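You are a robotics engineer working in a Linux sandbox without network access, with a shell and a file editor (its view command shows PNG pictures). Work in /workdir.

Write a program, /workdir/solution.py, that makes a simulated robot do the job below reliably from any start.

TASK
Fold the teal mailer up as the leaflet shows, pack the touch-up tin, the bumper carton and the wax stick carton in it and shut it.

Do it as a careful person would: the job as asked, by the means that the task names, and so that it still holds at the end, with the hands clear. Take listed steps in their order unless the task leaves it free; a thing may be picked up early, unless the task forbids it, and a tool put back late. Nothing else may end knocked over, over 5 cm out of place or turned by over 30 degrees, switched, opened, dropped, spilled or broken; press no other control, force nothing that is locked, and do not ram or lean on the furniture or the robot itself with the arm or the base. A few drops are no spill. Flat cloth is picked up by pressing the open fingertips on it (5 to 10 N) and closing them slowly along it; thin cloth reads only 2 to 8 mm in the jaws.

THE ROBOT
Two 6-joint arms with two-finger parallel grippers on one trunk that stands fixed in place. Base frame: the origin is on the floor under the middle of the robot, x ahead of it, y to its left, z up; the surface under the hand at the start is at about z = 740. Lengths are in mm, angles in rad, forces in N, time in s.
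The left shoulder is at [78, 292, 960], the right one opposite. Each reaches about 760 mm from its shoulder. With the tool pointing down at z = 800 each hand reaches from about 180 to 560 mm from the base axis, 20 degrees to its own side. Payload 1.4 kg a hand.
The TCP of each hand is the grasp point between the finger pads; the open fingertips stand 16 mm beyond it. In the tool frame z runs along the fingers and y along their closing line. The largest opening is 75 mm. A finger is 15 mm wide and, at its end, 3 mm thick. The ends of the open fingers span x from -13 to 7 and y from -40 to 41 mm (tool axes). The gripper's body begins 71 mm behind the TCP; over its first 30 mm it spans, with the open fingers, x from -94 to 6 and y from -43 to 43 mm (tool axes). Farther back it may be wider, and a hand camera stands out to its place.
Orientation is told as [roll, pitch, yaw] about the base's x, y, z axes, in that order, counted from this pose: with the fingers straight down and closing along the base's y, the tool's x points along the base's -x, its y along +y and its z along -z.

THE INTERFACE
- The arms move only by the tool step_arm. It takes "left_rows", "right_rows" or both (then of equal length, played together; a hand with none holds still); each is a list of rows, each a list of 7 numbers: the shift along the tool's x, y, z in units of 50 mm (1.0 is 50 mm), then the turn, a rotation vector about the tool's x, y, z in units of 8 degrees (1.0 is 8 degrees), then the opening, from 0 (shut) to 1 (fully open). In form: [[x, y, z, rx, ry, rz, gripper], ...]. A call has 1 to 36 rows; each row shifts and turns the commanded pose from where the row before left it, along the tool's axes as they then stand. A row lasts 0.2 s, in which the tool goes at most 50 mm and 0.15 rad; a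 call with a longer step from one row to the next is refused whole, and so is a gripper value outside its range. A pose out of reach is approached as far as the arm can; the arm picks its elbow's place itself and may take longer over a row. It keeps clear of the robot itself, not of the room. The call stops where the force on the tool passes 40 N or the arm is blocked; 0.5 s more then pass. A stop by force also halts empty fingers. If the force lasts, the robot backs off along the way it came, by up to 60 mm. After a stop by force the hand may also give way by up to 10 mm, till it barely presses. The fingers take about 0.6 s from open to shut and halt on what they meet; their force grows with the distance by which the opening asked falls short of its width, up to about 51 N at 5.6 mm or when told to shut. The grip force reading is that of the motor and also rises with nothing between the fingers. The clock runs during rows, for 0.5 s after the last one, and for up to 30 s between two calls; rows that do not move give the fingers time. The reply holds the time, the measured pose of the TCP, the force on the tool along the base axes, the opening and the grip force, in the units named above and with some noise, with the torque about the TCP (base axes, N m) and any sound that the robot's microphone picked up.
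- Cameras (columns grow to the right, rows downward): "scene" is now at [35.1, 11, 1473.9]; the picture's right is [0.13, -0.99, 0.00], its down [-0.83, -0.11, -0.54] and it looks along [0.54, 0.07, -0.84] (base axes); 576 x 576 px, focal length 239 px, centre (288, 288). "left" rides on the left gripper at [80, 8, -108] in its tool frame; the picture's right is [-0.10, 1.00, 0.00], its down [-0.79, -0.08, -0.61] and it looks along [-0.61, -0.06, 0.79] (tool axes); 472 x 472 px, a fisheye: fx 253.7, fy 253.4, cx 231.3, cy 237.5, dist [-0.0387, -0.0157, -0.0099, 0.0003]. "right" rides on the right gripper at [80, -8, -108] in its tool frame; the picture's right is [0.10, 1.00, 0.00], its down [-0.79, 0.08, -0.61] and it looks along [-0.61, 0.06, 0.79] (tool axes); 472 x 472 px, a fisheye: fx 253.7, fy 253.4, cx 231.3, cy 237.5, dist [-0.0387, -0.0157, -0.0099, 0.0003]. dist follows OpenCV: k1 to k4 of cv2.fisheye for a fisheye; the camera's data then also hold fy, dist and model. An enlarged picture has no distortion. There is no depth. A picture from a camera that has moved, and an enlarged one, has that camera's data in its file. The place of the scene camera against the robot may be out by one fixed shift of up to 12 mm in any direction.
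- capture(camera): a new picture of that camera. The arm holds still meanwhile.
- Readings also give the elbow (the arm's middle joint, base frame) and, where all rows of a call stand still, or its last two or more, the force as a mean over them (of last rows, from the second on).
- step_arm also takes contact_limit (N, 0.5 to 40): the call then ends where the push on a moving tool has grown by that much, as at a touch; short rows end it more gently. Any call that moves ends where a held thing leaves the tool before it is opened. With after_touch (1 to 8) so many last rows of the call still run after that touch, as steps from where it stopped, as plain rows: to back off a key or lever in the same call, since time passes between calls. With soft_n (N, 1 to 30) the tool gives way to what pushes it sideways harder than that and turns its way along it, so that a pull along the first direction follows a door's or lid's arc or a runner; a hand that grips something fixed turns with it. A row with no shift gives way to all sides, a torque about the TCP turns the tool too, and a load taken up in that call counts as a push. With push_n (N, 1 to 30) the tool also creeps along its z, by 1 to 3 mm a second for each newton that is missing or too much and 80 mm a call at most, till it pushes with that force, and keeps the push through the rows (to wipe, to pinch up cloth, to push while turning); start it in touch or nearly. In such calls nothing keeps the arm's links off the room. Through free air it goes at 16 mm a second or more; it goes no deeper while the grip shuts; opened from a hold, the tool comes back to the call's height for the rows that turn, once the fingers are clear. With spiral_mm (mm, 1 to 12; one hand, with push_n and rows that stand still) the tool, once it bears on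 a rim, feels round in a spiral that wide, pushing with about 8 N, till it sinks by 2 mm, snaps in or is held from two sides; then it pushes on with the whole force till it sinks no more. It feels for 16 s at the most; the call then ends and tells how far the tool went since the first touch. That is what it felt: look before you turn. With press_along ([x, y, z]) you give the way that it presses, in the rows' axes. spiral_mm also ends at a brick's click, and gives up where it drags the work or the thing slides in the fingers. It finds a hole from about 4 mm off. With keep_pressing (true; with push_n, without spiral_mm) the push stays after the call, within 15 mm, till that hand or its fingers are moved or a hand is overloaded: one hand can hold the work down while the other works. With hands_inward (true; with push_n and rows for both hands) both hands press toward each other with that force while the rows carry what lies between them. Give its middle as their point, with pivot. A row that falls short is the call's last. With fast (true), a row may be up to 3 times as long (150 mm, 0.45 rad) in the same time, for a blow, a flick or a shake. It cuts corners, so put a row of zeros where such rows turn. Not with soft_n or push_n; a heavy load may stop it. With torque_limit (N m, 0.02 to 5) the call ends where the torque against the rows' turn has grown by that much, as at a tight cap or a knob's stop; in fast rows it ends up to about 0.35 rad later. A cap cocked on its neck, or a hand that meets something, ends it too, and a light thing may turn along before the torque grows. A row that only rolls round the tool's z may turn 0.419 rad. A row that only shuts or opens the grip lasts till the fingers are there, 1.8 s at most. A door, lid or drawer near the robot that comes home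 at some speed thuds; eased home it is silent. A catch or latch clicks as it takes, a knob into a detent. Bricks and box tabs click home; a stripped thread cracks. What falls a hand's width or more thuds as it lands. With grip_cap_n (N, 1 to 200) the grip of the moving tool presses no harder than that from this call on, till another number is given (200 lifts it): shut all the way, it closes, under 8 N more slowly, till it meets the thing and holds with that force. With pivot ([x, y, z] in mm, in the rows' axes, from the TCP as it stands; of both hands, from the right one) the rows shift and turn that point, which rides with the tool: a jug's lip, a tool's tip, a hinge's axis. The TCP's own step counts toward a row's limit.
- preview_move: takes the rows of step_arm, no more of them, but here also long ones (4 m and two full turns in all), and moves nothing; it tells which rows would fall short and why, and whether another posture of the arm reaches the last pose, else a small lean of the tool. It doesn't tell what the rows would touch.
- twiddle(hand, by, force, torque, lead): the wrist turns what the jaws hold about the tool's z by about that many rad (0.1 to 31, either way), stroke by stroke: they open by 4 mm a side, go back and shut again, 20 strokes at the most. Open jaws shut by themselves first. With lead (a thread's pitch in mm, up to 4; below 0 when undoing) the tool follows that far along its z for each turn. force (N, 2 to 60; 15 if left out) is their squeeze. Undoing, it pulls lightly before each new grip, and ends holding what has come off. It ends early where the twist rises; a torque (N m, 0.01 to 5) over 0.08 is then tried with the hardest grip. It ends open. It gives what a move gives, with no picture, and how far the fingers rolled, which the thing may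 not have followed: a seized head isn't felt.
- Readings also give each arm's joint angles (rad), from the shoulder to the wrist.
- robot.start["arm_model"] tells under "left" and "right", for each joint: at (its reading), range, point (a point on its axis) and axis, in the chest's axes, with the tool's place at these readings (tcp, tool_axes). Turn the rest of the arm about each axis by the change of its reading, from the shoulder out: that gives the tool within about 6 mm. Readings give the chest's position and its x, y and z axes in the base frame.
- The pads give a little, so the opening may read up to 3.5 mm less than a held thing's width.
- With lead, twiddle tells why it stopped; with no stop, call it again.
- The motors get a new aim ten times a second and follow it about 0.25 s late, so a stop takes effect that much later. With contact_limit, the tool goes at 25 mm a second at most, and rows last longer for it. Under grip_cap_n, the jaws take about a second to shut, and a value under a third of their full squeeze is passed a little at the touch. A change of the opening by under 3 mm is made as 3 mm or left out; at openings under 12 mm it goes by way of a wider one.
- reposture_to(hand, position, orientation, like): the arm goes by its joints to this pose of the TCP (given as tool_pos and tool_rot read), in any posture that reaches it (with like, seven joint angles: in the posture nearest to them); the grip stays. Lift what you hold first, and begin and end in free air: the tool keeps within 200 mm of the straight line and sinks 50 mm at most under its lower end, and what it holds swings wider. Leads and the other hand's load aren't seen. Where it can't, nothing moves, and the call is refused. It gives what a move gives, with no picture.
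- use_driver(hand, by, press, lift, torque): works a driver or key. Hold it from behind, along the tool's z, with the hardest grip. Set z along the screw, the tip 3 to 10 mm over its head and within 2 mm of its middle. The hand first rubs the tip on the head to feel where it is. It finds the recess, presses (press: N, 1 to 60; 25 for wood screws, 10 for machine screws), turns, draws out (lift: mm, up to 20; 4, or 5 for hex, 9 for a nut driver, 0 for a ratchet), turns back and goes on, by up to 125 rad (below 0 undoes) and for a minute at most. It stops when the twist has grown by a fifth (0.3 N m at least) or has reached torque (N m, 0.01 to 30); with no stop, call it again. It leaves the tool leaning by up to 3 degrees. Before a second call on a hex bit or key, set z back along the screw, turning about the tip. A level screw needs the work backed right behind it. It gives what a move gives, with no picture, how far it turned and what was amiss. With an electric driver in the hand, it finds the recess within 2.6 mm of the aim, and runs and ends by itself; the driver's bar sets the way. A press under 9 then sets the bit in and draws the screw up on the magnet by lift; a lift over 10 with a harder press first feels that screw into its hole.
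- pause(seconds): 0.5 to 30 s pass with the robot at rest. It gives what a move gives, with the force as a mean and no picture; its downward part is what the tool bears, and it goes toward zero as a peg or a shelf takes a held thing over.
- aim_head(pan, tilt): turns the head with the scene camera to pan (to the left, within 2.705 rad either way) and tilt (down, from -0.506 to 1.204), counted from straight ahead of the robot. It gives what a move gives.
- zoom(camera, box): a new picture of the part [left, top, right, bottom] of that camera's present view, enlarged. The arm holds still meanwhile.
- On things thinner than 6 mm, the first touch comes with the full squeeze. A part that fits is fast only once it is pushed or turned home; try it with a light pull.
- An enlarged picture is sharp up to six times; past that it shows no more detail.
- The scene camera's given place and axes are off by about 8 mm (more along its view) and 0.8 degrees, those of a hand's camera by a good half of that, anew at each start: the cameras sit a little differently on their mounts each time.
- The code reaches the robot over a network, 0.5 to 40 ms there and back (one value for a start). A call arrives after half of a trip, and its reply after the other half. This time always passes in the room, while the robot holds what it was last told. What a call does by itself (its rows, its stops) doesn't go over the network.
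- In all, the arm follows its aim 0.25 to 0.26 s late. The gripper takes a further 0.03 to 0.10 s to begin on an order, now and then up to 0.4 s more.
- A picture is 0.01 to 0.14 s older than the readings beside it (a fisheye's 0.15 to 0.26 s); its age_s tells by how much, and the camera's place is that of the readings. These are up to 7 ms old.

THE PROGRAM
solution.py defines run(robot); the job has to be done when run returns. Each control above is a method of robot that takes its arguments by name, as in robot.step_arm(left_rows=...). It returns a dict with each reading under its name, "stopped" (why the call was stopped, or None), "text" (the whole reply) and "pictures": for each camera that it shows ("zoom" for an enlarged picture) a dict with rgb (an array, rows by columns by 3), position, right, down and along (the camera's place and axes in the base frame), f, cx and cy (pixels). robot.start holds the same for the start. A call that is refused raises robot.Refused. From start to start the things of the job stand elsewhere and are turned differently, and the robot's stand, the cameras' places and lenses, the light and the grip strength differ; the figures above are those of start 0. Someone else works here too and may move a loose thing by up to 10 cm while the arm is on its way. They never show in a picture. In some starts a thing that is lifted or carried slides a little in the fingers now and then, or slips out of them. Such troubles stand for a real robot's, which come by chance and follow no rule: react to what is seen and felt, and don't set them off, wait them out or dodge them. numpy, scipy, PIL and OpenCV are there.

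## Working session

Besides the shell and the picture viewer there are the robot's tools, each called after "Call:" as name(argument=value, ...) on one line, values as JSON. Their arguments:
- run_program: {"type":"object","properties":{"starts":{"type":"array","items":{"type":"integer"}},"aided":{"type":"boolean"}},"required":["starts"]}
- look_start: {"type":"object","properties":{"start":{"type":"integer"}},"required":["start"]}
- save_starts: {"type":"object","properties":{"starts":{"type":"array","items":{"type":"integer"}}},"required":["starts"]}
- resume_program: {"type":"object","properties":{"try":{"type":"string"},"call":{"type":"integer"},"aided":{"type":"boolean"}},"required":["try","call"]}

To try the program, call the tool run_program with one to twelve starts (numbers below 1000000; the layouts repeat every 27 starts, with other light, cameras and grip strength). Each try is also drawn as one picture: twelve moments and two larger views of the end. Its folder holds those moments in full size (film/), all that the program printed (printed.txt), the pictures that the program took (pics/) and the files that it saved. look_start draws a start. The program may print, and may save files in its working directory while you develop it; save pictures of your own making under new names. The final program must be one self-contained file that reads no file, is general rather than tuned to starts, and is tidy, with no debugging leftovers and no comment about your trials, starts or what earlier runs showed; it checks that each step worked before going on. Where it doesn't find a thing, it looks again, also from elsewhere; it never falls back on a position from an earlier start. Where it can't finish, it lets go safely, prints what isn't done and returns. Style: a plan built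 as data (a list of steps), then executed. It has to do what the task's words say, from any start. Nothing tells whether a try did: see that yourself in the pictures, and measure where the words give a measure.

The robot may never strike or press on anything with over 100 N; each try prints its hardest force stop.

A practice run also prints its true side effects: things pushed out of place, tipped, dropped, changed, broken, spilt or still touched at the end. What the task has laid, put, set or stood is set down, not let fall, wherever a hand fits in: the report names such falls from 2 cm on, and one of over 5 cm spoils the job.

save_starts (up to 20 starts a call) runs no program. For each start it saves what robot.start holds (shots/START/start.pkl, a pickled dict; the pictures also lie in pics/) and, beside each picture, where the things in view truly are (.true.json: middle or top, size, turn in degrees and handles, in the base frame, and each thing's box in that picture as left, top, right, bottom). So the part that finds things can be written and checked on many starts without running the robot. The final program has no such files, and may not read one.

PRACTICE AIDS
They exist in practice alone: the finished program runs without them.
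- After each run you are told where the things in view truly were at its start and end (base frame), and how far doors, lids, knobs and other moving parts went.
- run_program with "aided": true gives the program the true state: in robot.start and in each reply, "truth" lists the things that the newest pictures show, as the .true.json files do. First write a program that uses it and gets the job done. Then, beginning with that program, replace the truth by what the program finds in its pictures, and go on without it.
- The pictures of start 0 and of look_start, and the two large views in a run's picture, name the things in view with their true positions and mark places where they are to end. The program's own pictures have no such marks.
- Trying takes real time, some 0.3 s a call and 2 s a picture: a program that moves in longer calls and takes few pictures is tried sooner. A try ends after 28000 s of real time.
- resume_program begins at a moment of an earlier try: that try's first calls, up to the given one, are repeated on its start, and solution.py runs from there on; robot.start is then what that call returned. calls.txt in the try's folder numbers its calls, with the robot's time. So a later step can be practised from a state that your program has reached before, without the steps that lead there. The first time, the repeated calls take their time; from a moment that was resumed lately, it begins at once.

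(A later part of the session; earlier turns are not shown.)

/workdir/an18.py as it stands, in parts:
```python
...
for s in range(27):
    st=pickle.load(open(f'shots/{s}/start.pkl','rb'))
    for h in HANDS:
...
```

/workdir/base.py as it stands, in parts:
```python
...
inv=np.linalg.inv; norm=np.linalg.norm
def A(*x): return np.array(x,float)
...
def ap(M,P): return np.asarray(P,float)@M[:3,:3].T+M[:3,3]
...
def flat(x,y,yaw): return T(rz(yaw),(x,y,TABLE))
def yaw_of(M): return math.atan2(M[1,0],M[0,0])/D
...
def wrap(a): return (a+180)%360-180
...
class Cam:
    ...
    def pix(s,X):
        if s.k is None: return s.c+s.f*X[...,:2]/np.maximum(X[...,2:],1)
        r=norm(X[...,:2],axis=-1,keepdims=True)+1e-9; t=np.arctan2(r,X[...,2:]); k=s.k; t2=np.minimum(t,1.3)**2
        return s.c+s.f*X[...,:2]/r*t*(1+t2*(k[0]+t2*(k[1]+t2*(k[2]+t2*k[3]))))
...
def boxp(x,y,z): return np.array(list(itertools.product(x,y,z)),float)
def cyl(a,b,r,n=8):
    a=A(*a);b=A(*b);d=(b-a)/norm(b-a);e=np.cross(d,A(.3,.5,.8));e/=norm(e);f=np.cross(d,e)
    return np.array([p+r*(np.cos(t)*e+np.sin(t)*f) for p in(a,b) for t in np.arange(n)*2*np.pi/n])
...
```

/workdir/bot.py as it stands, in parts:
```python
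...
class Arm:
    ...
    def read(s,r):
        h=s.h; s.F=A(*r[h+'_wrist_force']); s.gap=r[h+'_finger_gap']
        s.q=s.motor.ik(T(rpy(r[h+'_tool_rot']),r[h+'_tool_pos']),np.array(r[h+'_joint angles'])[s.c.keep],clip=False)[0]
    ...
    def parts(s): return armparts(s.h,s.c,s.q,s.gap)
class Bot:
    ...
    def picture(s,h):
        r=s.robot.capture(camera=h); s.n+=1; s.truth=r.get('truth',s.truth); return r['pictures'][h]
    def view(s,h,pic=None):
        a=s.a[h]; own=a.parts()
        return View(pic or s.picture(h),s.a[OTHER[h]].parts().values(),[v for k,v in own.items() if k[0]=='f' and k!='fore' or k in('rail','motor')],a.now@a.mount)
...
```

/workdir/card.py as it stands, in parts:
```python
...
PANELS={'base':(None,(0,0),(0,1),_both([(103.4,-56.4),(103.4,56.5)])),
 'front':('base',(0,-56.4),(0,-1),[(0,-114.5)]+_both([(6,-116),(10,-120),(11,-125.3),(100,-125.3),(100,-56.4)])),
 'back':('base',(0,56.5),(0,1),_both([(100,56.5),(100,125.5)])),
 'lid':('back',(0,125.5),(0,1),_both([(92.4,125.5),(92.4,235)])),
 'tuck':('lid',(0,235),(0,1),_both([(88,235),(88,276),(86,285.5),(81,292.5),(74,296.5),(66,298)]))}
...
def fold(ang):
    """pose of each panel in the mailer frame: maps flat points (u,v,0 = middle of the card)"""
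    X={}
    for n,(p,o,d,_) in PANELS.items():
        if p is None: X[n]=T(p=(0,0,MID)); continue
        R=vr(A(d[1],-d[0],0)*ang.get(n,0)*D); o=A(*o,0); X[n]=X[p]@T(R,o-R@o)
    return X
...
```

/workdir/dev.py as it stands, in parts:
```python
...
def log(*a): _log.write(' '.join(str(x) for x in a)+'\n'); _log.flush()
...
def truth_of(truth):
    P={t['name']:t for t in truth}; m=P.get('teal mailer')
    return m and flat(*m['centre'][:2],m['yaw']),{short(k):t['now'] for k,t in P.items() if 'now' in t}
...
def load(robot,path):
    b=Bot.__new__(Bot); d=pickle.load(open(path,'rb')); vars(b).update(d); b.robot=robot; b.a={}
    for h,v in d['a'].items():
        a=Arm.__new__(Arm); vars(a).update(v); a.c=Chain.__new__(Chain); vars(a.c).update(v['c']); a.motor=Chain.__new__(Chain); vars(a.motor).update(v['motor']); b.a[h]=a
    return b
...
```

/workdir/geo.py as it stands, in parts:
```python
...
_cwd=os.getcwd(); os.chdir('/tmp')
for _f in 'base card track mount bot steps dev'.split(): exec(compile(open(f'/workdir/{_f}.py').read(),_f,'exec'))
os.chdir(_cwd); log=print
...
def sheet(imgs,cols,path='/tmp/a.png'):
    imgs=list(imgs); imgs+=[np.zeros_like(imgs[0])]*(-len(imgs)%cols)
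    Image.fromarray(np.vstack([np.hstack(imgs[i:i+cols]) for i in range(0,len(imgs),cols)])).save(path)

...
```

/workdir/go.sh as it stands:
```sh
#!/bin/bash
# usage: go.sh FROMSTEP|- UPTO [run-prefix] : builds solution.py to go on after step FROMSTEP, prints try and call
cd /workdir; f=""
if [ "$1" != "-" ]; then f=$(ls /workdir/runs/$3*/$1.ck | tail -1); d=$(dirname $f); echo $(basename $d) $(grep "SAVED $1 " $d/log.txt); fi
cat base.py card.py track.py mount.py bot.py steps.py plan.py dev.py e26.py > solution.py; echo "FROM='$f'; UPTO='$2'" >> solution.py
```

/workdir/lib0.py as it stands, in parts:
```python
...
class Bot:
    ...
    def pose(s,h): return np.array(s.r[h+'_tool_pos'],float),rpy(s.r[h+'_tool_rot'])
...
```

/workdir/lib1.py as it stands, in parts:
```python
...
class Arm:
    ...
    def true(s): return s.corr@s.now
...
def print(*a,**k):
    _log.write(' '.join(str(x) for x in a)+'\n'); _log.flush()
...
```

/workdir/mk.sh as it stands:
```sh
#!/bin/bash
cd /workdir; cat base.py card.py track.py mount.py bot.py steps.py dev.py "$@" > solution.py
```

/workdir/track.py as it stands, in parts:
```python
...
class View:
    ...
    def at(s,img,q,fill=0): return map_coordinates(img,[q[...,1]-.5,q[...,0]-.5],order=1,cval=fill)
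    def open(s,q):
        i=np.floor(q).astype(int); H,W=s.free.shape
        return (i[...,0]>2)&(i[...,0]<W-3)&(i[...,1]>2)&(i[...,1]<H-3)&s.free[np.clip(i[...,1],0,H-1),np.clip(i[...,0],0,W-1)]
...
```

View /tmp/a.png

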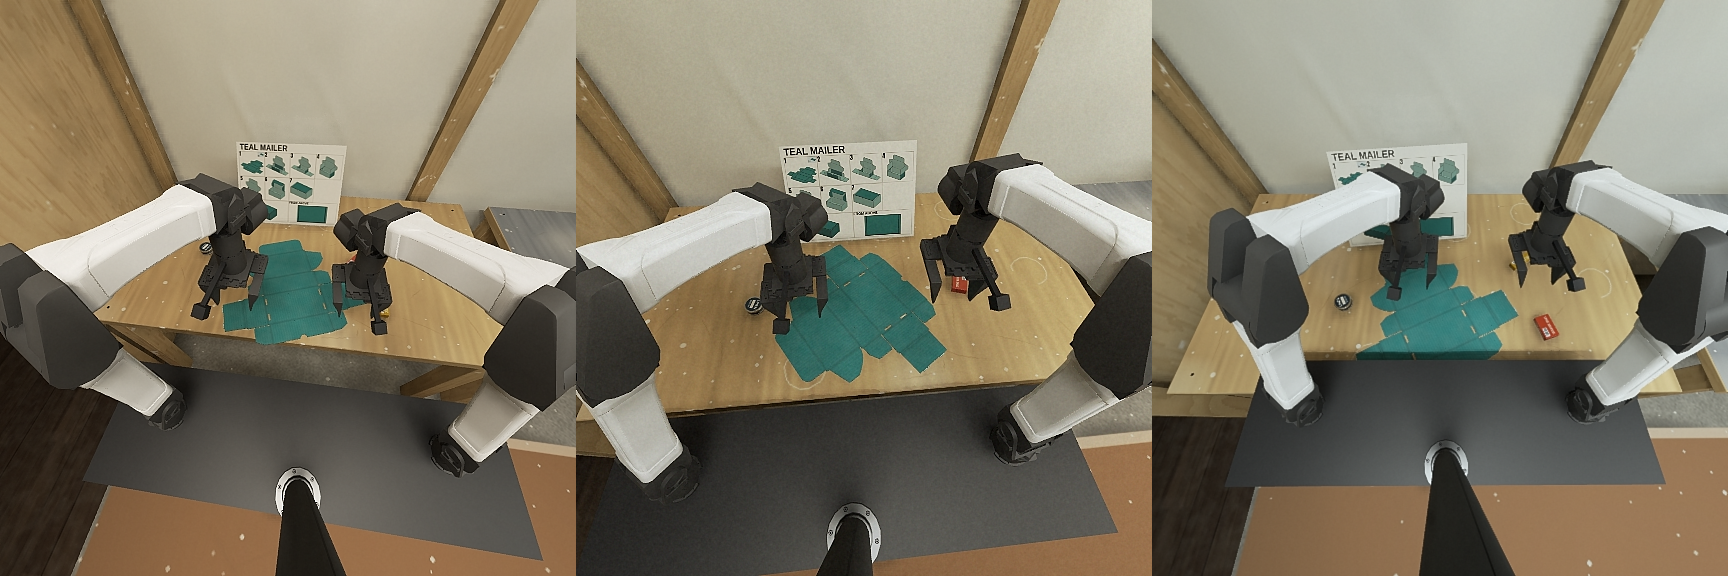

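```bash
cd /workdir; cat > find.py <<'E'
SIZES={'tin':(54,54,22),'wax stick carton':(80,28,19),'bumper carton':(70,45,20)}
def solid(name):
    l,w,h=SIZES[name]
    return cyl((0,0,2),(0,0,h),l/2-2,16) if l==w else boxp((-l/2,l/2),(-w/2,w/2),(0,h))
def pixels(v,P): return v.cam.pix(ap(inv(v.pose),P))
def on_table(v,q,z=0):
    d=(np.asarray(q,float)-v.cam.c)/v.cam.f
    if v.cam.k is not None: d=cv2.fisheye.undistortPoints(d.reshape(-1,1,2),np.eye(3),np.array(v.cam.k,float)).reshape(d.shape)
    d=d@v.pose[:3,:2].T+v.pose[:3,2]
    return v.pose[:3,3]+d*(TABLE+z-v.pose[2,3])/np.minimum(d[...,2:],-.05)
CELL=4; PLAN_VIEW=np.stack(np.meshgrid(np.arange(0,1000.,CELL),np.arange(-700,700.,CELL),[float(TABLE)],indexing='ij'),-1)[:,:,0]
def overhead(v,img):
    """a picture as the table top would show it from above; 0 where it is hidden"""
    X=ap(inv(v.pose),PLAN_VIEW); q=v.cam.pix(X)
    return (v.at(img,q)*(v.open(q)&(X[...,2]>.3*norm(X,axis=-1)))).astype(np.float32)
def search(v,ang,near=None,reach=150,turn=180):
    """the mailer's rough place: where its outline covers the most teal and the least of anything else"""
    teal=overhead(v,2*v.teal-1); n=85; pad=np.pad(teal,n); eye=v.pose[:3,3]; best=(0,None)
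    if near is None: c=PLAN_VIEW[np.unravel_index(cv2.blur(np.maximum(teal,0),(50,50)).argmax(),teal.shape)]; near=flat(*c[:2],0)
    allowed=norm(PLAN_VIEW-near[:3,3],axis=-1)<reach; outlines=[ap(X,np.c_[PANELS[k][3],np.zeros(len(PANELS[k][3]))]) for k,X in fold(ang).items()]
    for yaw in yaw_of(near)+np.arange(-turn,turn,3):
        shape=np.zeros((2*n+1,)*2,np.float32); M=flat(*near[:2,3],yaw)
        for P in outlines:
            P=ap(M,P); P=eye+(P-eye)*(eye[2]-TABLE)/np.maximum(eye[2]-P[:,2:],30)
            cv2.fillPoly(shape,[np.round((P-M[:3,3])[:,1::-1]/CELL+n).astype(np.int32)],1)
        score=cv2.matchTemplate(pad,shape,cv2.TM_CCORR)*allowed; i=np.unravel_index(score.argmax(),score.shape)
        if score[i]>best[0]: best=(score[i],flat(*PLAN_VIEW[i][:2],yaw))
    return best[1] if best[0]>500 else None
def tints(v):
    """log colours, measured against those of the table top"""
    x=np.log(cv2.GaussianBlur(v.rgb.astype(np.float32),(0,0),.7)+5); r,g,b=x.transpose(2,0,1)
    wood=v.free&(r-g>0)&(r-g<.4)&(g-b>.2)
    return (x-np.median(x[wood],0) if wood.any() else x-x.mean((0,1))).transpose(2,0,1)
FAN=np.stack([np.cos(np.arange(32)*np.pi/16),np.sin(np.arange(32)*np.pi/16)])
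def find_item(v,name,near=None,reach=160):
    """the pose of a tin or carton, from the outline of its colour"""
    r,g,b=tints(v); l,w,h=SIZES[name]; shape=solid(name); best=(9,None)
    mask={'tin':(b-r>.55)&(g<-.5)&(b-g>.4),'bumper carton':r-g>.45,'wax stick carton':(g-b>.33)&(r-g<.4)}[name]&v.free
    mask=cv2.morphologyEx(mask.astype(np.uint8),cv2.MORPH_CLOSE,np.ones((5,5)))
    for c in cv2.findContours(mask,cv2.RETR_EXTERNAL,cv2.CHAIN_APPROX_NONE)[0]:
        if len(c)<25: continue
        Q=cv2.convexHull(c)[:,0]+.5; p=on_table(v,Q,h/2); mid=(p.min(0)+p.max(0))/2; size=norm(np.ptp(p,axis=0))
        if not(.7*l<size<2.6*l and 150<mid[0]<850 and abs(mid[1])<680) or near is not None and norm(mid[:2]-near[:2,3])>reach: continue
        span=(Q@FAN).max(0)+.3; px=np.ptp(pixels(v,ap(flat(*mid[:2],0),solid('tin'))),axis=0).mean()/54
        def gap(x): return ((pixels(v,ap(flat(*x),shape))@FAN).max(0)-span)/px
        f=min((least_squares(gap,A(*mid[:2],a),loss='soft_l1',max_nfev=25) for a in(0,45,90,135)[:1 if l==w else 4]),key=lambda f:f.cost)
        if np.abs(f.fun).mean()<best[0]: best=(np.abs(f.fun).mean(),flat(*f.x))
    return best
def find_leaflet(v):
    """how far ahead the foot of the leaflet stands"""
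    r,g,b=tints(v); paper=overhead(v,((b-r>.35)&(r>-.25)).astype(np.float32))>.5
    paper=cv2.morphologyEx(paper.astype(np.uint8),cv2.MORPH_OPEN,np.ones((1,12)))[450//CELL:,300//CELL:1100//CELL]
    rows=np.nonzero(paper.sum(1)>10)[0]
    return 450+CELL*rows[0] if len(rows) else None
E
sed -i "s/'base card track mount bot steps dev'/'base card track mount find bot steps dev'/" geo.py; sed -i 's/mount.py bot.py/mount.py find.py bot.py/' go.sh mk.sh
cat > an19.py <<'E'
from geo import *
import json
ims=[]
def test(tag,v,Tr):
    out=[]
    for name in SIZES:
        t=[t for t in Tr if t['name'].endswith(name)]; e,X=find_item(v,name)
        if X is not None and e<5:
            d=X[:2,3]-t[0]['centre'][:2] if t else A(999,999); out.append(f"{name[:3]} {e:.1f} {d[0]:.0f},{d[1]:.0f}"+(f",{(yaw_of(X)-t[0]['yaw']+90)%180-90:.0f}" if t and name!='tin' else ''))
            q=pixels(v,ap(X,solid(name))); c=q.mean(0); w=int(np.ptp(q,axis=0).max()*1.4); im=cv2.resize(cv2.getRectSubPix(v.rgb,(w,w),tuple(map(float,c-.5))),(120,120),interpolation=cv2.INTER_CUBIC)
            cv2.polylines(im,[cv2.convexHull(((q-c)*120/w+60).astype(np.int32))],True,(0,255,0)); cv2.putText(im,f'{tag} {e:.1f}',(2,10),0,.35,(255,255,255)); ims.append((name,im))
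        elif t and 'box' in t[0]: out.append(name[:3]+' -')
    return out
for s in range(27):
    S=pickle.load(open(f'shots/{s}/start.pkl','rb')); b=Bot(type('R',(),{'start':S})); Tr=json.load(open(f'shots/{s}/pics/000_scene.true.json')); M=truth_of(Tr)[0]; o=[]
    for h in(*HANDS,'scene'):
        v=b.view(h,S['pictures'][h]) if h!='scene' else View(S['pictures'][h],[V for a in b.a.values() for V in a.parts().values()])
        X=search(v,{}) if h=='scene' else search(v,{},M,70,15)
        o.append(h[0]+(' none' if X is None else f" {norm(X[:2,3]-M[:2,3]):.0f}/{wrap(yaw_of(X)-yaw_of(M)):.0f}")); o+=test(f'{s}{h[0]}',v,Tr) if h!='scene' else [find_leaflet(v)]
    print(s,*o,sep='|')
for s in(5,9,18):
    Z=pickle.load(open(f'runs/083_start{s}/survey.pkl','rb')); v=View(Z['zoom']['pictures']['zoom']); t=time.time(); X=search(v,{}); print(s,X[:2,3],yaw_of(X),time.time()-t,find_leaflet(v),test(f'{s}z',v,json.load(open(f'shots/{s}/pics/000_scene.true.json'))))
ims.sort(key=lambda x:x[0]); sheet([i for n,i in ims],13)
E
python3 an19.py
```

```text
Traceback (most recent call last):
  File "/workdir/an19.py", line 15, in <module>
    S=pickle.load(open(f'shots/{s}/start.pkl','rb')); b=Bot(type('R',(),{'start':S})); Tr=json.load(open(f'shots/{s}/pics/000_scene.true.json')); M=truth_of(Tr)[0]; o=[]
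                                                                                                                                                    ~~~~~~~~^^^^
  File "dev", line 6, in truth_of
    START=pickle.load(open('/workdir/shots/0/start.pkl','rb'))
           ^^^^^^^^^
TypeError: string indices must be integers, not 'str'
```

View /tmp/a.png

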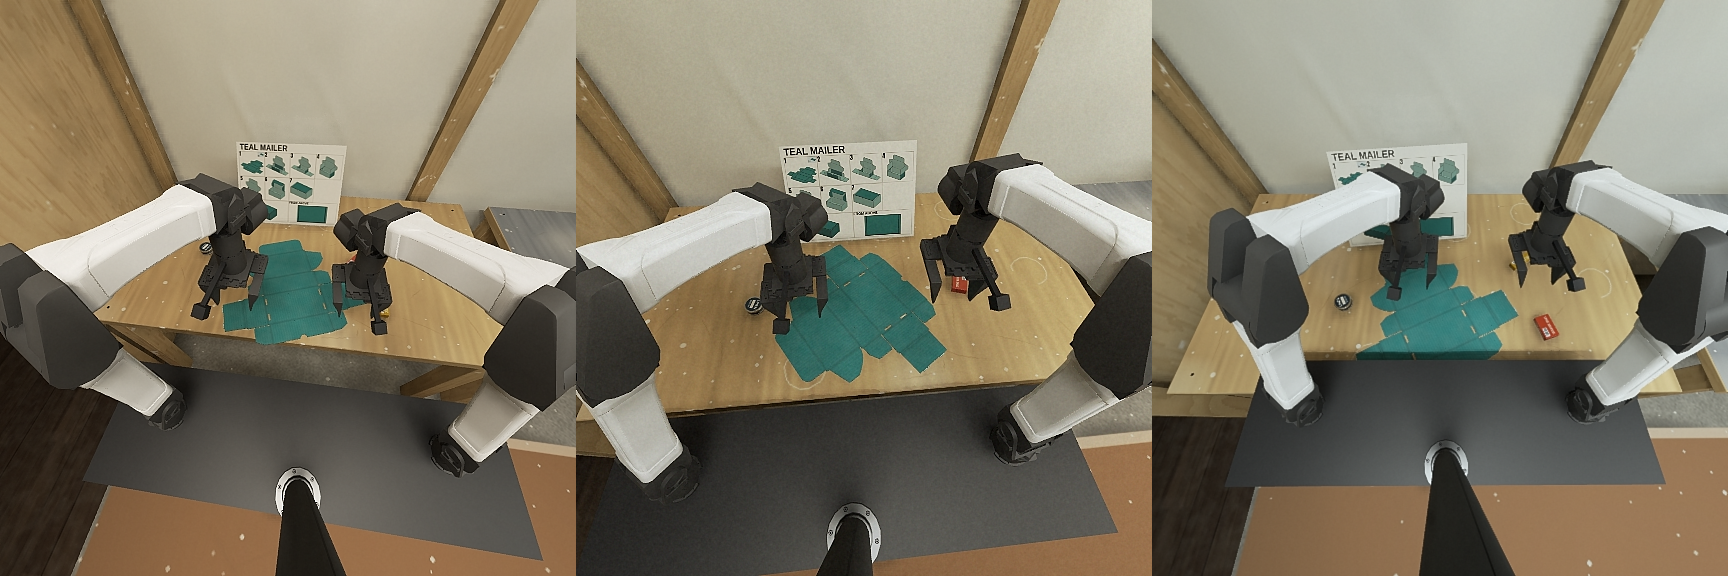

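```bash
cd /workdir; rm -f /tmp/a.png; sed -i "s/000_scene.true.json'))/000_scene.true.json'))['things']/g" an19.py; python3 an19.py
```

```text
0|l 12/3|tin -|wax 2.5 30,-24,-5|r 8/-3|tin -|wax 3.7 -10,-5,-8|bum 4.4 -3,-10,6|s 17/2|838
1|l 17/-3|wax -|bum -|r 16/0|wax -|bum -|s 9/0|830
2|l 11/0|tin -|wax -|bum -|r 4/0|tin -|wax 2.6 4,-0,-3|bum 3.7 5,1,8|s 22/0|674
3|l 13/9|tin -|wax -|bum -|r 33/0|tin -|wax -|bum 4.8 -4,26,4|s 6/1|750
4|l 4/0|bum -|r 32/-3|bum -|s 13/-1|698
5|l 10/0|tin -|wax -|bum -|r 31/0|tin -|wax 4.6 13,-23,9|bum -|s 16/2|634
6|l 19/-3|tin -|wax 2.7 -11,-34,-13|bum -|r 13/0|tin -|bum -|s 17/-1|726
7|l 8/0|wax -|bum -|r 29/0|wax -|bum -|s 16/0|698
8|l 29/0|tin -|wax 3.5 52,-50,28|bum -|r 49/3|tin -|wax -|bum 4.1 -11,-13,-1|s 11/1|774
9|l 39/0|tin -|bum 3.2 17,-68,-4|r 14/3|tin -|bum 4.1 5,-4,2|s 14/2|626
10|l 27/3|tin -|wax 4.9 44,-23,-5|bum 3.9 32,-29,-8|r 12/0|tin -|bum 2.6 9,5,-0|s 9/-1|670
11|l 6/0|tin -|wax -|bum 2.3 9,-32,19|r 50/-6|tin -|wax 2.6 20,-1,1|bum 2.7 2,18,-5|s 32/-7|638
12|l 4/3|wax -|bum -|r 23/0|wax 4.3 -4,13,7|bum 4.5 3,6,-5|s 9/1|754
13|l 9/0|wax -|bum -|r 36/3|wax -|bum 5.0 -7,-6,5|s 13/1|782
14|l 21/-3|tin -|wax -|r 26/-3|tin -|wax 4.2 -24,12,-0|s 14/0|770
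15|l 20/3|tin -|wax 2.5 23,-35,7|bum 2.3 9,-40,-3|r 9/-3|tin -|bum 2.0 -11,1,-1|s 19/-3|722
16|l 32/-3|wax -|bum -|r 11/3|wax 4.3 -23,8,-7|bum -|s 6/-1|698
17|l 17/-6|wax -|bum -|r 13/0|wax 2.5 -6,7,2|bum 4.8 -7,7,3|s 21/0|742
18|l 5/3|wax 3.5 25,10,9|bum 3.0 22,-16,3|r 15/3|wax -|bum 3.3 3,1,3|s 18/0|642
19|l 17/-3|wax -|bum -|r 20/6|wax -|bum -|s 8/2|774
20|l 19/-3|tin -|wax -|bum -|r 20/3|tin -|wax 1.5 36,-11,3|bum -|s 40/-7|690
21|l 44/3|tin -|wax -|bum -|r 28/-3|tin -|wax 4.8 -32,10,-16|bum -|s 25/1|758
22|l 15/0|tin -|wax -|bum -|r 5/3|tin -|wax 1.8 13,10,5|bum -|s 3/0|742
23|l 19/3|tin -|wax 2.7 7,-26,-1|bum 2.7 12,-52,9|r 17/-3|tin -|wax -|bum 3.3 -10,-7,-1|s 9/0|702
24|l 12/3|tin -|wax 4.1 21,-3,18|bum -|r 19/6|tin -|wax -|bum 0.8 16,18,4|s 15/1|714
25|l 14/0|tin -|wax 1.2 5,-37,-2|bum -|r 16/3|tin -|wax -|bum -|s 18/2|670
26|l 12/0|bum -|r 9/0|wax 2.3 12,-4,-4|bum 2.3 5,-9,0|s 16/1|630
5 [320. 140.] -59.99999999999999 0.38004565238952637 634 ['tin -', 'wax 2.7 6,-2,-4', 'bum -']
9 [240.  40.] -78.0 0.37996506690979004 614 ['tin -', 'bum 3.2 -17,-1,-7']
18 [ 312. -140.] -119.99999999999999 0.40041661262512207 642 ['wax -', 'bum 4.4 -12,-20,-11']
```

View /tmp/a.png

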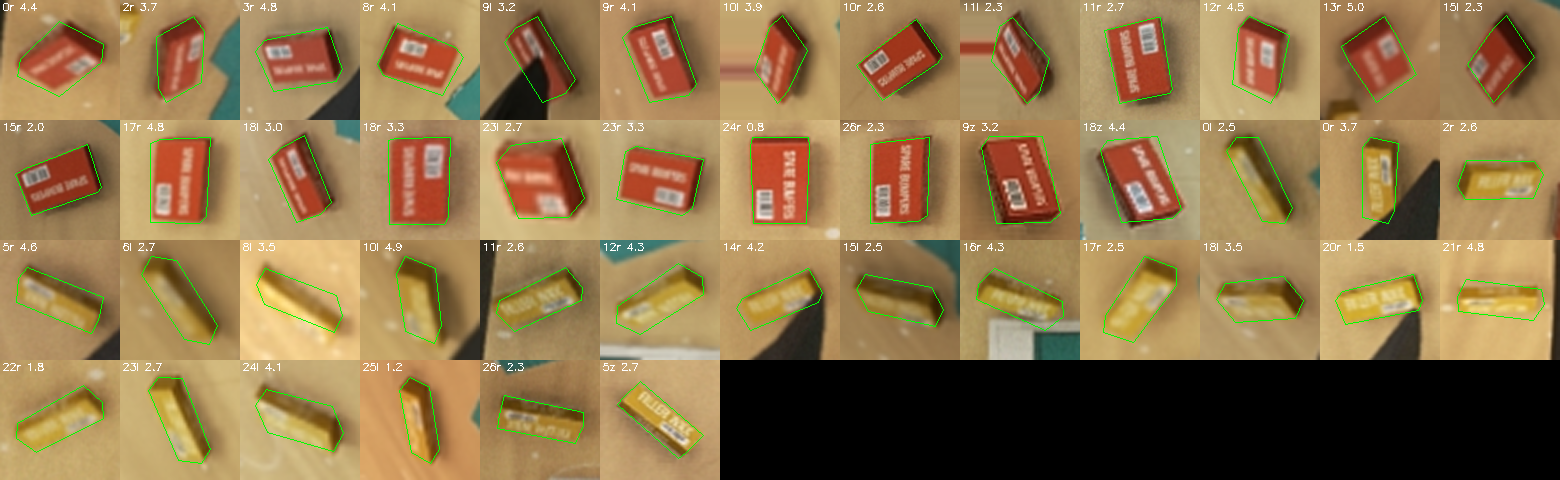

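```bash
cd /workdir; rm -f /tmp/a.png; cat > an20.py <<'E'
from geo import *
import json
ims=[]
L=[(View(pickle.load(open(f'runs/083_start{s}/survey.pkl','rb'))['zoom']['pictures']['zoom']),json.load(open(f'shots/{s}/pics/000_scene.true.json'))['things']) for s in(5,9,18)]
for s in(2,6,10,14,15,20,22):
    S=pickle.load(open(f'shots/{s}/start.pkl','rb')); L.append((View(S['pictures']['left']),json.load(open(f'shots/{s}/pics/000_scene.true.json'))['things']))
rows=[[] for _ in range(5)]
for v,Tr in L:
    r,g,b=tints(v)
    for n in('touch','wax')[:1+(v.cam.k is None)]:
        t=[t for t in Tr if t['name'].startswith(n)][0]; c=tuple(map(float,pixels(v,A(*t['centre'])))); f=lambda x:cv2.resize(cv2.getRectSubPix(x,(64,64),c),(118,118),interpolation=0)
        cm=lambda x:cv2.applyColorMap(np.clip(x*255,0,255).astype(np.uint8),cv2.COLORMAP_JET)[...,::-1]
        for row,x in zip(rows,(f(v.rgb),cm(f(b-r)/1.5),cm(-f(g)/3),cm(f(b-g)/1.5 if n=='touch' else f(g-b)),)): row.append(x)
sheet(sum(rows,[]),len(rows[0]))
E
python3 an20.py
```

```text
(no output)
```

View /tmp/a.png

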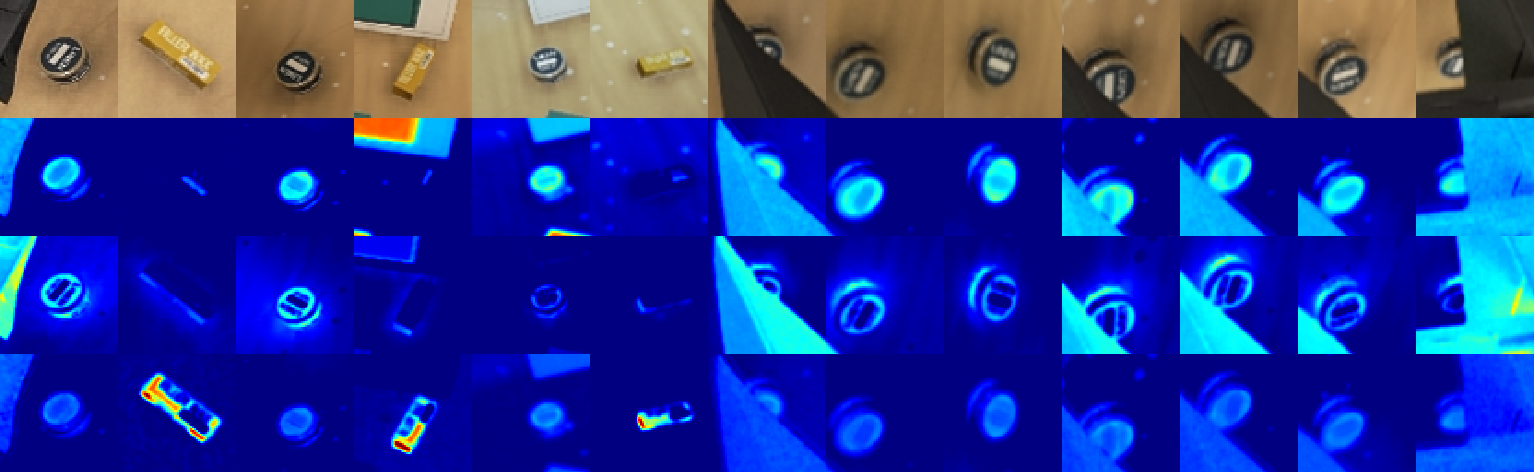

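```bash
cd /workdir; rm -f /tmp/a.png; python3 - <<'E'
s=open('find.py').read()
s=s.replace("return cyl((0,0,2),(0,0,h),l/2-2,16) if l==w else","return cyl((0,0,h-1),(0,0,h),l/2-3,16) if l==w else")
a=s.index("    mask={'tin'"); e=s.index("def find_leaflet")
s=s[:a]+'''    mask={'tin':b-r>.36,'bumper carton':r-g>.5,'wax stick carton':(g-b>.33)&(r-g<.35)&(r-g>-.25)}[name]&v.free
    mask=cv2.morphologyEx(mask.astype(np.uint8),cv2.MORPH_OPEN,np.ones((5,5) if l==w else (2,2)),anchor=(-1,-1)) if l==w else cv2.morphologyEx(cv2.medianBlur(mask.astype(np.uint8),3),cv2.MORPH_CLOSE,np.ones((13,13)))
    for c in cv2.findContours(mask,cv2.RETR_EXTERNAL,cv2.CHAIN_APPROX_NONE)[0]:
        if len(c)<25: continue
        Q=cv2.convexHull(c)[:,0]+.5; p=on_table(v,Q,shape[:,2].mean()); mid=(p.min(0)+p.max(0))/2; size=norm(np.ptp(p,axis=0)); box=cv2.boundingRect(c); patch=np.s_[box[1]:box[1]+box[3],box[0]:box[0]+box[2]]
        if not(.7*l<size<2.6*l and 150<mid[0]<850 and abs(mid[1])<680) or near is not None and norm(mid[:2]-near[:2,3])>reach: continue
        if l==w and(np.ptp(np.percentile(g[patch][mask[patch]>0],(10,95)))<.6 or v.teal[patch].mean()>.3): continue
        span=(Q@FAN).max(0); px=v.cam.f[0]/norm(mid-v.pose[:3,3])
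        def gap(x): return np.r_[((pixels(v,ap(flat(*x[:3]),shape))@FAN).max(0)+x[3]-span)/px,x[3]-1]
        f=min((least_squares(gap,A(*mid[:2],a,1),loss='soft_l1',max_nfev=25) for a in(0,45,90,135)[:1 if l==w else 4]),key=lambda f:f.cost)
        error=np.abs(f.fun).mean()+max(abs(f.x[3]-1)-1.5,0)/px
        if error<best[0]: best=(error,flat(*f.x[:3]))
    return best
'''+s[e:]
open('find.py','w').write(s)
E
sed -i 's/o.append(h\[0\]+(. none. if X is None else.*; o+=/o.append(h[0]); o+=/; s/X=search(v,{}) if h==.scene. else search(v,{},M,70,15)/pass/' an19.py; python3 an19.py | cut -c1-170
```

```text
0|l|tin -|wax 3.9 29,-23,2|r|tin -|wax -|s|838
1|l|wax -|bum -|r|wax -|bum -|s|830
2|l|tin -|wax -|bum -|r|tin -|wax 4.5 3,-3,2|bum -|s|674
3|l|tin 1.2 -31,21|wax -|bum -|r|tin -|wax -|bum -|s|750
4|l|bum -|r|bum -|s|698
5|l|tin 2.4 0,-6|wax -|bum -|r|tin -|wax 3.7 12,-24,3|bum -|s|634
6|l|tin 1.6 -293,-154|wax 4.0 -14,-32,-3|bum -|r|tin -|bum -|s|726
7|l|tin 1.9 -14,-16|wax -|bum -|r|wax -|bum -|s|698
8|l|tin 2.2 -359,-333|wax -|bum -|r|tin -|wax -|bum -|s|774
9|l|tin 1.9 22,-29|bum -|r|tin -|bum -|s|626
10|l|tin 2.7 -0,-12|bum 5.0 27,-28,10|r|tin -|bum -|s|670
11|l|tin 1.3 -7,8|wax 4.7 18,-14,3|bum -|r|tin -|wax 3.9 18,1,-1|bum 3.7 2,19,-4|s|638
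12|l|wax -|bum -|r|wax -|bum -|s|754
13|l|tin 1.2 -8,6|wax -|bum -|r|wax -|bum -|s|782
14|l|tin -|wax -|r|tin -|wax -|s|770
15|l|tin 1.7 -317,-173|wax 4.2 21,-32,5|bum 4.2 10,-37,1|r|tin 4.3 -316,-442|bum 4.6 -11,4,-1|s|722
16|l|wax -|bum -|r|wax -|bum -|s|698
17|l|tin 1.4 8,-32|wax -|bum -|r|wax 3.5 -7,7,-2|bum -|s|742
18|l|wax -|bum -|r|wax -|bum 4.2 3,2,4|s|642
19|l|wax -|bum -|r|wax -|bum -|s|774
20|l|tin 2.2 14,-20|wax -|bum -|r|tin -|wax 1.9 36,-11,3|bum -|s|690
21|l|tin 0.8 -3,25|wax -|bum -|r|tin -|wax -|bum -|s|758
22|l|tin -|wax -|bum -|r|tin -|wax 2.5 13,10,3|bum -|s|742
23|l|tin -|wax 4.5 5,-24,6|bum 3.4 11,-63,5|r|tin -|wax -|bum -|s|702
24|l|tin -|wax -|bum -|r|tin -|wax -|bum 4.2 14,19,8|s|714
25|l|tin 4.3 -8,-24|wax 1.7 5,-36,1|bum -|r|tin -|wax -|bum -|s|670
26|l|bum -|r|wax 3.2 11,-4,-0|bum 3.9 5,-7,2|s|630
5 [320. 140.] -59.99999999999999 0.35435009002685547 634 ['tin 4.1 0,-7', 'wax 3.7 7,-2,-1', 'bum -']
9 [240.  40.] -78.0 0.35510921478271484 614 ['tin 4.0 -17,-11', 'bum -']
18 [ 312. -140.] -119.99999999999999 0.3532981872558594 642 ['tin 0.7 -21,-23', 'wax -', 'bum -']
```

View /tmp/a.png

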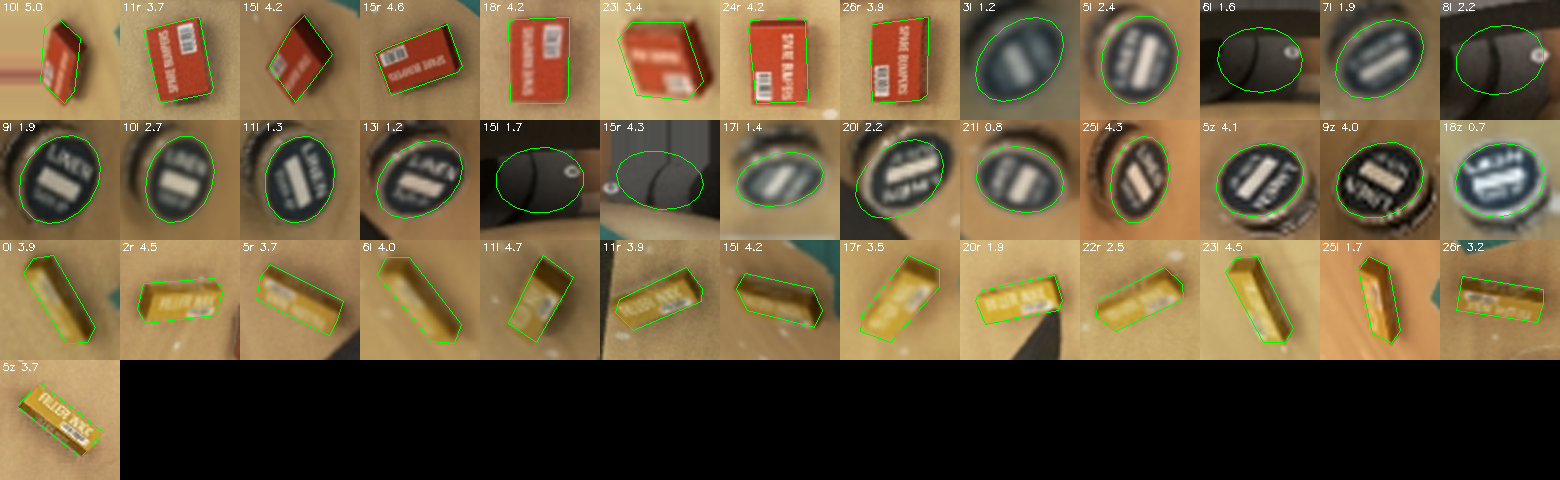

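```bash
cd /workdir; rm -f /tmp/a.png; cat > an20.py <<'E'
import geo; from geo import *
ls=geo.least_squares
def spy(*a,**k):
    f=ls(*a,**k); print(f.x,f.nfev,f.status,round(f.cost,1),f.fun[::3]); return f
geo.least_squares=spy
v=View(pickle.load(open(f'runs/083_start9/survey.pkl','rb'))['zoom']['pictures']['zoom'])
for n in SIZES: print(n,find_item(v,n)[0])
E
python3 an20.py
```

```text
[377.9 378.8   3.1  -1.9] 14 2 6.1 [ 1.3 -0.7 -0.9  0.3  0.5  0.1 -0.2 -0.5  1.  -0.  -0.1]
tin 3.959062070642599
[ 541.1 -112.4  -22.2   -2.2] 13 2 40.8 [ 5.3 -3.2  0.2 -0.9  1.3  0.5 -3.5  1.4 -1.  -3.   3.2]
[ 541.1 -112.3  -22.    -2.2] 14 2 40.8 [ 5.1 -3.1  0.3 -0.9  1.3  0.4 -3.7  1.6 -1.  -3.1  3. ]
[ 541.1 -112.4  157.8   -2.2] 16 2 40.8 [ 5.3 -3.2  0.2 -0.9  1.3  0.5 -3.5  1.4 -1.  -3.   3.2]
[ 541.1 -112.4  157.8   -2.2] 14 2 40.8 [ 5.3 -3.2  0.2 -0.9  1.3  0.5 -3.5  1.4 -1.  -3.   3.2]
wax stick carton 6.158319794613426
[ 389.7 -277.8   11.3   -2.3] 12 3 13.6 [ 1.1 -0.7 -1.1  0.5  1.2  0.3 -0.9 -0.4 -0.4  1.3 -0.6]
[ 389.7 -277.8   11.3   -2.3] 11 2 13.6 [ 1.1 -0.7 -1.1  0.5  1.2  0.3 -0.9 -0.4 -0.4  1.3 -0.6]
[ 388.7 -277.    76.1   -2. ] 25 0 163.6 [  6.9  -0.3   0.2 -11.7   4.1  17.4  -0.    0.1  -5.1  -4.6  16.2]
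[ 389.8 -277.5  130.    -2.4] 11 2 231.1 [  9.5 -12.8 -12.9   0.6  -0.4  16.7  -3.6 -19.7   0.6   0.1  15.8]
bumper carton 5.1582660398405205
```

```bash
cd /workdir; rm -f /tmp/a.png; python3 - <<'E'
s=open('find.py').read()
s=s.replace("{'tin':b-r>.36,'bumper carton':r-g>.5,'wax stick carton':(g-b>.33)&(r-g<.35)&(r-g>-.25)}","{'tin':b-r>.3,'bumper carton':r-g>.33,'wax stick carton':(g-b>.22)&(np.abs(r-g)<.28)}")
s=s.replace("/px,x[3]-1]","/px,x[3]]").replace("A(*mid[:2],a,1)","A(*mid[:2],a,0)").replace("max(abs(f.x[3]-1)-1.5,0)/px","max(abs(f.x[3])-2,0)/px")
s=s.replace("if l==w and(np.ptp(np.percentile(g[patch][mask[patch]>0],(10,95)))<.6 or v.teal[patch].mean()>.3): continue","if l==w and(np.ptp(np.percentile(g[patch][mask[patch]>0],(10,95)))<.6 or g[patch].max()<-.4 or v.teal[patch].mean()>.3): continue")
open('find.py','w').write(s)
E
python3 an19.py | sed 's/|\(tin\|wax\|bum\) -/|-/g' | cut -c1-170
```

```text
0|l|-|wax 1.1 29,-24,1|r|-|wax 1.8 -14,-4,-4|bum 1.2 -9,-8,-3|s|838
1|l|-|bum 2.8 -38,6,-4|r|-|bum 2.7 -12,1,-1|s|830
2|l|-|wax 0.7 -21,4,-3|bum 2.7 -18,-2,-3|r|-|wax 1.0 3,-3,1|bum 0.7 3,-2,1|s|674
3|l|tin 0.7 -31,20|-|bum 3.9 59,10,7|r|-|-|bum 2.1 -6,29,-3|s|750
4|l|bum 3.8 -9,15,7|r|wax 0.6 -4,-34,-1|bum 2.7 -11,-24,2|s|698
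5|l|tin 0.9 -0,-7|wax 1.8 18,-9,-0|-|r|-|wax 1.1 13,-24,3|bum 3.5 4,-20,2|s|634
6|l|tin 1.6 -292,-154|wax 0.7 -14,-32,-3|bum 2.4 -18,-24,-3|r|-|-|s|726
7|l|tin 0.8 -15,-16|-|bum 4.8 4,5,-2|r|wax 1.5 -34,-1,2|bum 4.2 -27,7,-5|s|698
8|l|tin 1.1 8,-15|wax 1.9 55,-55,16|bum 1.5 34,-36,6|r|-|-|bum 1.7 -12,-17,5|s|774
9|l|tin 0.9 22,-30|bum 1.7 15,-63,-10|r|tin 2.3 -30,-21|wax 2.0 -16,5,-1|bum 2.2 3,-1,3|s|626
10|l|tin 0.6 -1,-12|wax 4.4 35,-16,5|bum 1.8 28,-31,12|r|-|wax 1.4 7,11,3|bum 0.8 7,6,-1|s|670
11|l|tin 0.3 -8,7|wax 1.2 20,-16,2|bum 1.6 9,-32,11|r|-|wax 1.2 19,1,-0|bum 0.8 1,19,-4|s|638
12|l|-|bum 1.1 22,-15,3|r|wax 0.6 -7,14,-2|bum 1.6 -0,10,4|s|754
13|l|tin 0.7 -8,6|-|-|r|-|bum 1.8 -10,-12,3|s|782
14|l|tin 3.0 17,-8|wax 1.5 4,-39,-1|r|-|wax 1.7 -27,13,-3|s|770
15|l|-|wax 1.6 24,-37,7|bum 1.3 10,-38,1|r|-|bum 0.4 -11,2,-3|s|722
16|l|-|bum 1.6 16,-92,-1|r|wax 1.8 -26,6,4|bum 4.9 -6,3,5|s|698
17|l|tin 1.2 8,-32|-|bum 2.8 -47,16,-8|r|wax 0.6 -7,7,-1|bum 1.7 -8,9,1|s|742
18|l|wax 1.5 22,15,1|bum 1.2 22,-11,3|r|-|bum 0.7 2,3,5|s|642
19|l|-|bum 2.5 -30,-22,-2|r|wax 1.4 47,42,8|bum 3.8 43,34,12|s|774
20|l|tin 4.2 13,-26|wax 1.5 2,-55,-2|bum 3.1 12,-46,-36|r|-|wax 0.9 36,-11,4|bum 4.0 47,2,-8|s|690
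21|l|tin 0.8 -3,25|-|-|r|-|wax 1.0 -33,8,-4|-|s|758
22|l|-|-|-|r|-|wax 0.9 13,11,3|-|s|742
23|l|-|wax 0.9 6,-25,5|bum 3.1 10,-61,4|r|-|wax 2.2 -12,-6,3|bum 0.8 -11,-5,-1|s|702
24|l|tin 4.0 -28,4|wax 2.9 20,4,4|bum 2.3 8,-5,3|r|-|wax 2.2 295,-268,-87|bum 0.4 16,18,5|s|714
25|l|tin 1.1 -9,-25|wax 0.7 6,-38,1|-|r|-|wax 0.8 12,17,2|bum 3.7 12,23,-3|s|670
26|l|bum 3.5 11,-3,1|r|wax 1.0 11,-4,-0|bum 0.9 5,-8,1|s|630
5 [320. 140.] -59.99999999999999 0.32398080825805664 634 ['tin 0.5 0,-7', 'wax 1.0 7,-2,-1', 'bum 2.5 2,-2,4']
9 [240.  40.] -78.0 0.32763218879699707 614 ['tin 0.7 -17,-11', 'wax 1.0 -20,-1,1', 'bum 1.0 -18,0,-1']
18 [ 312. -140.] -119.99999999999999 0.3340153694152832 642 ['tin 1.5 -22,-24', 'wax 0.9 -15,-19,-1', 'bum 1.0 -13,-19,0']
```

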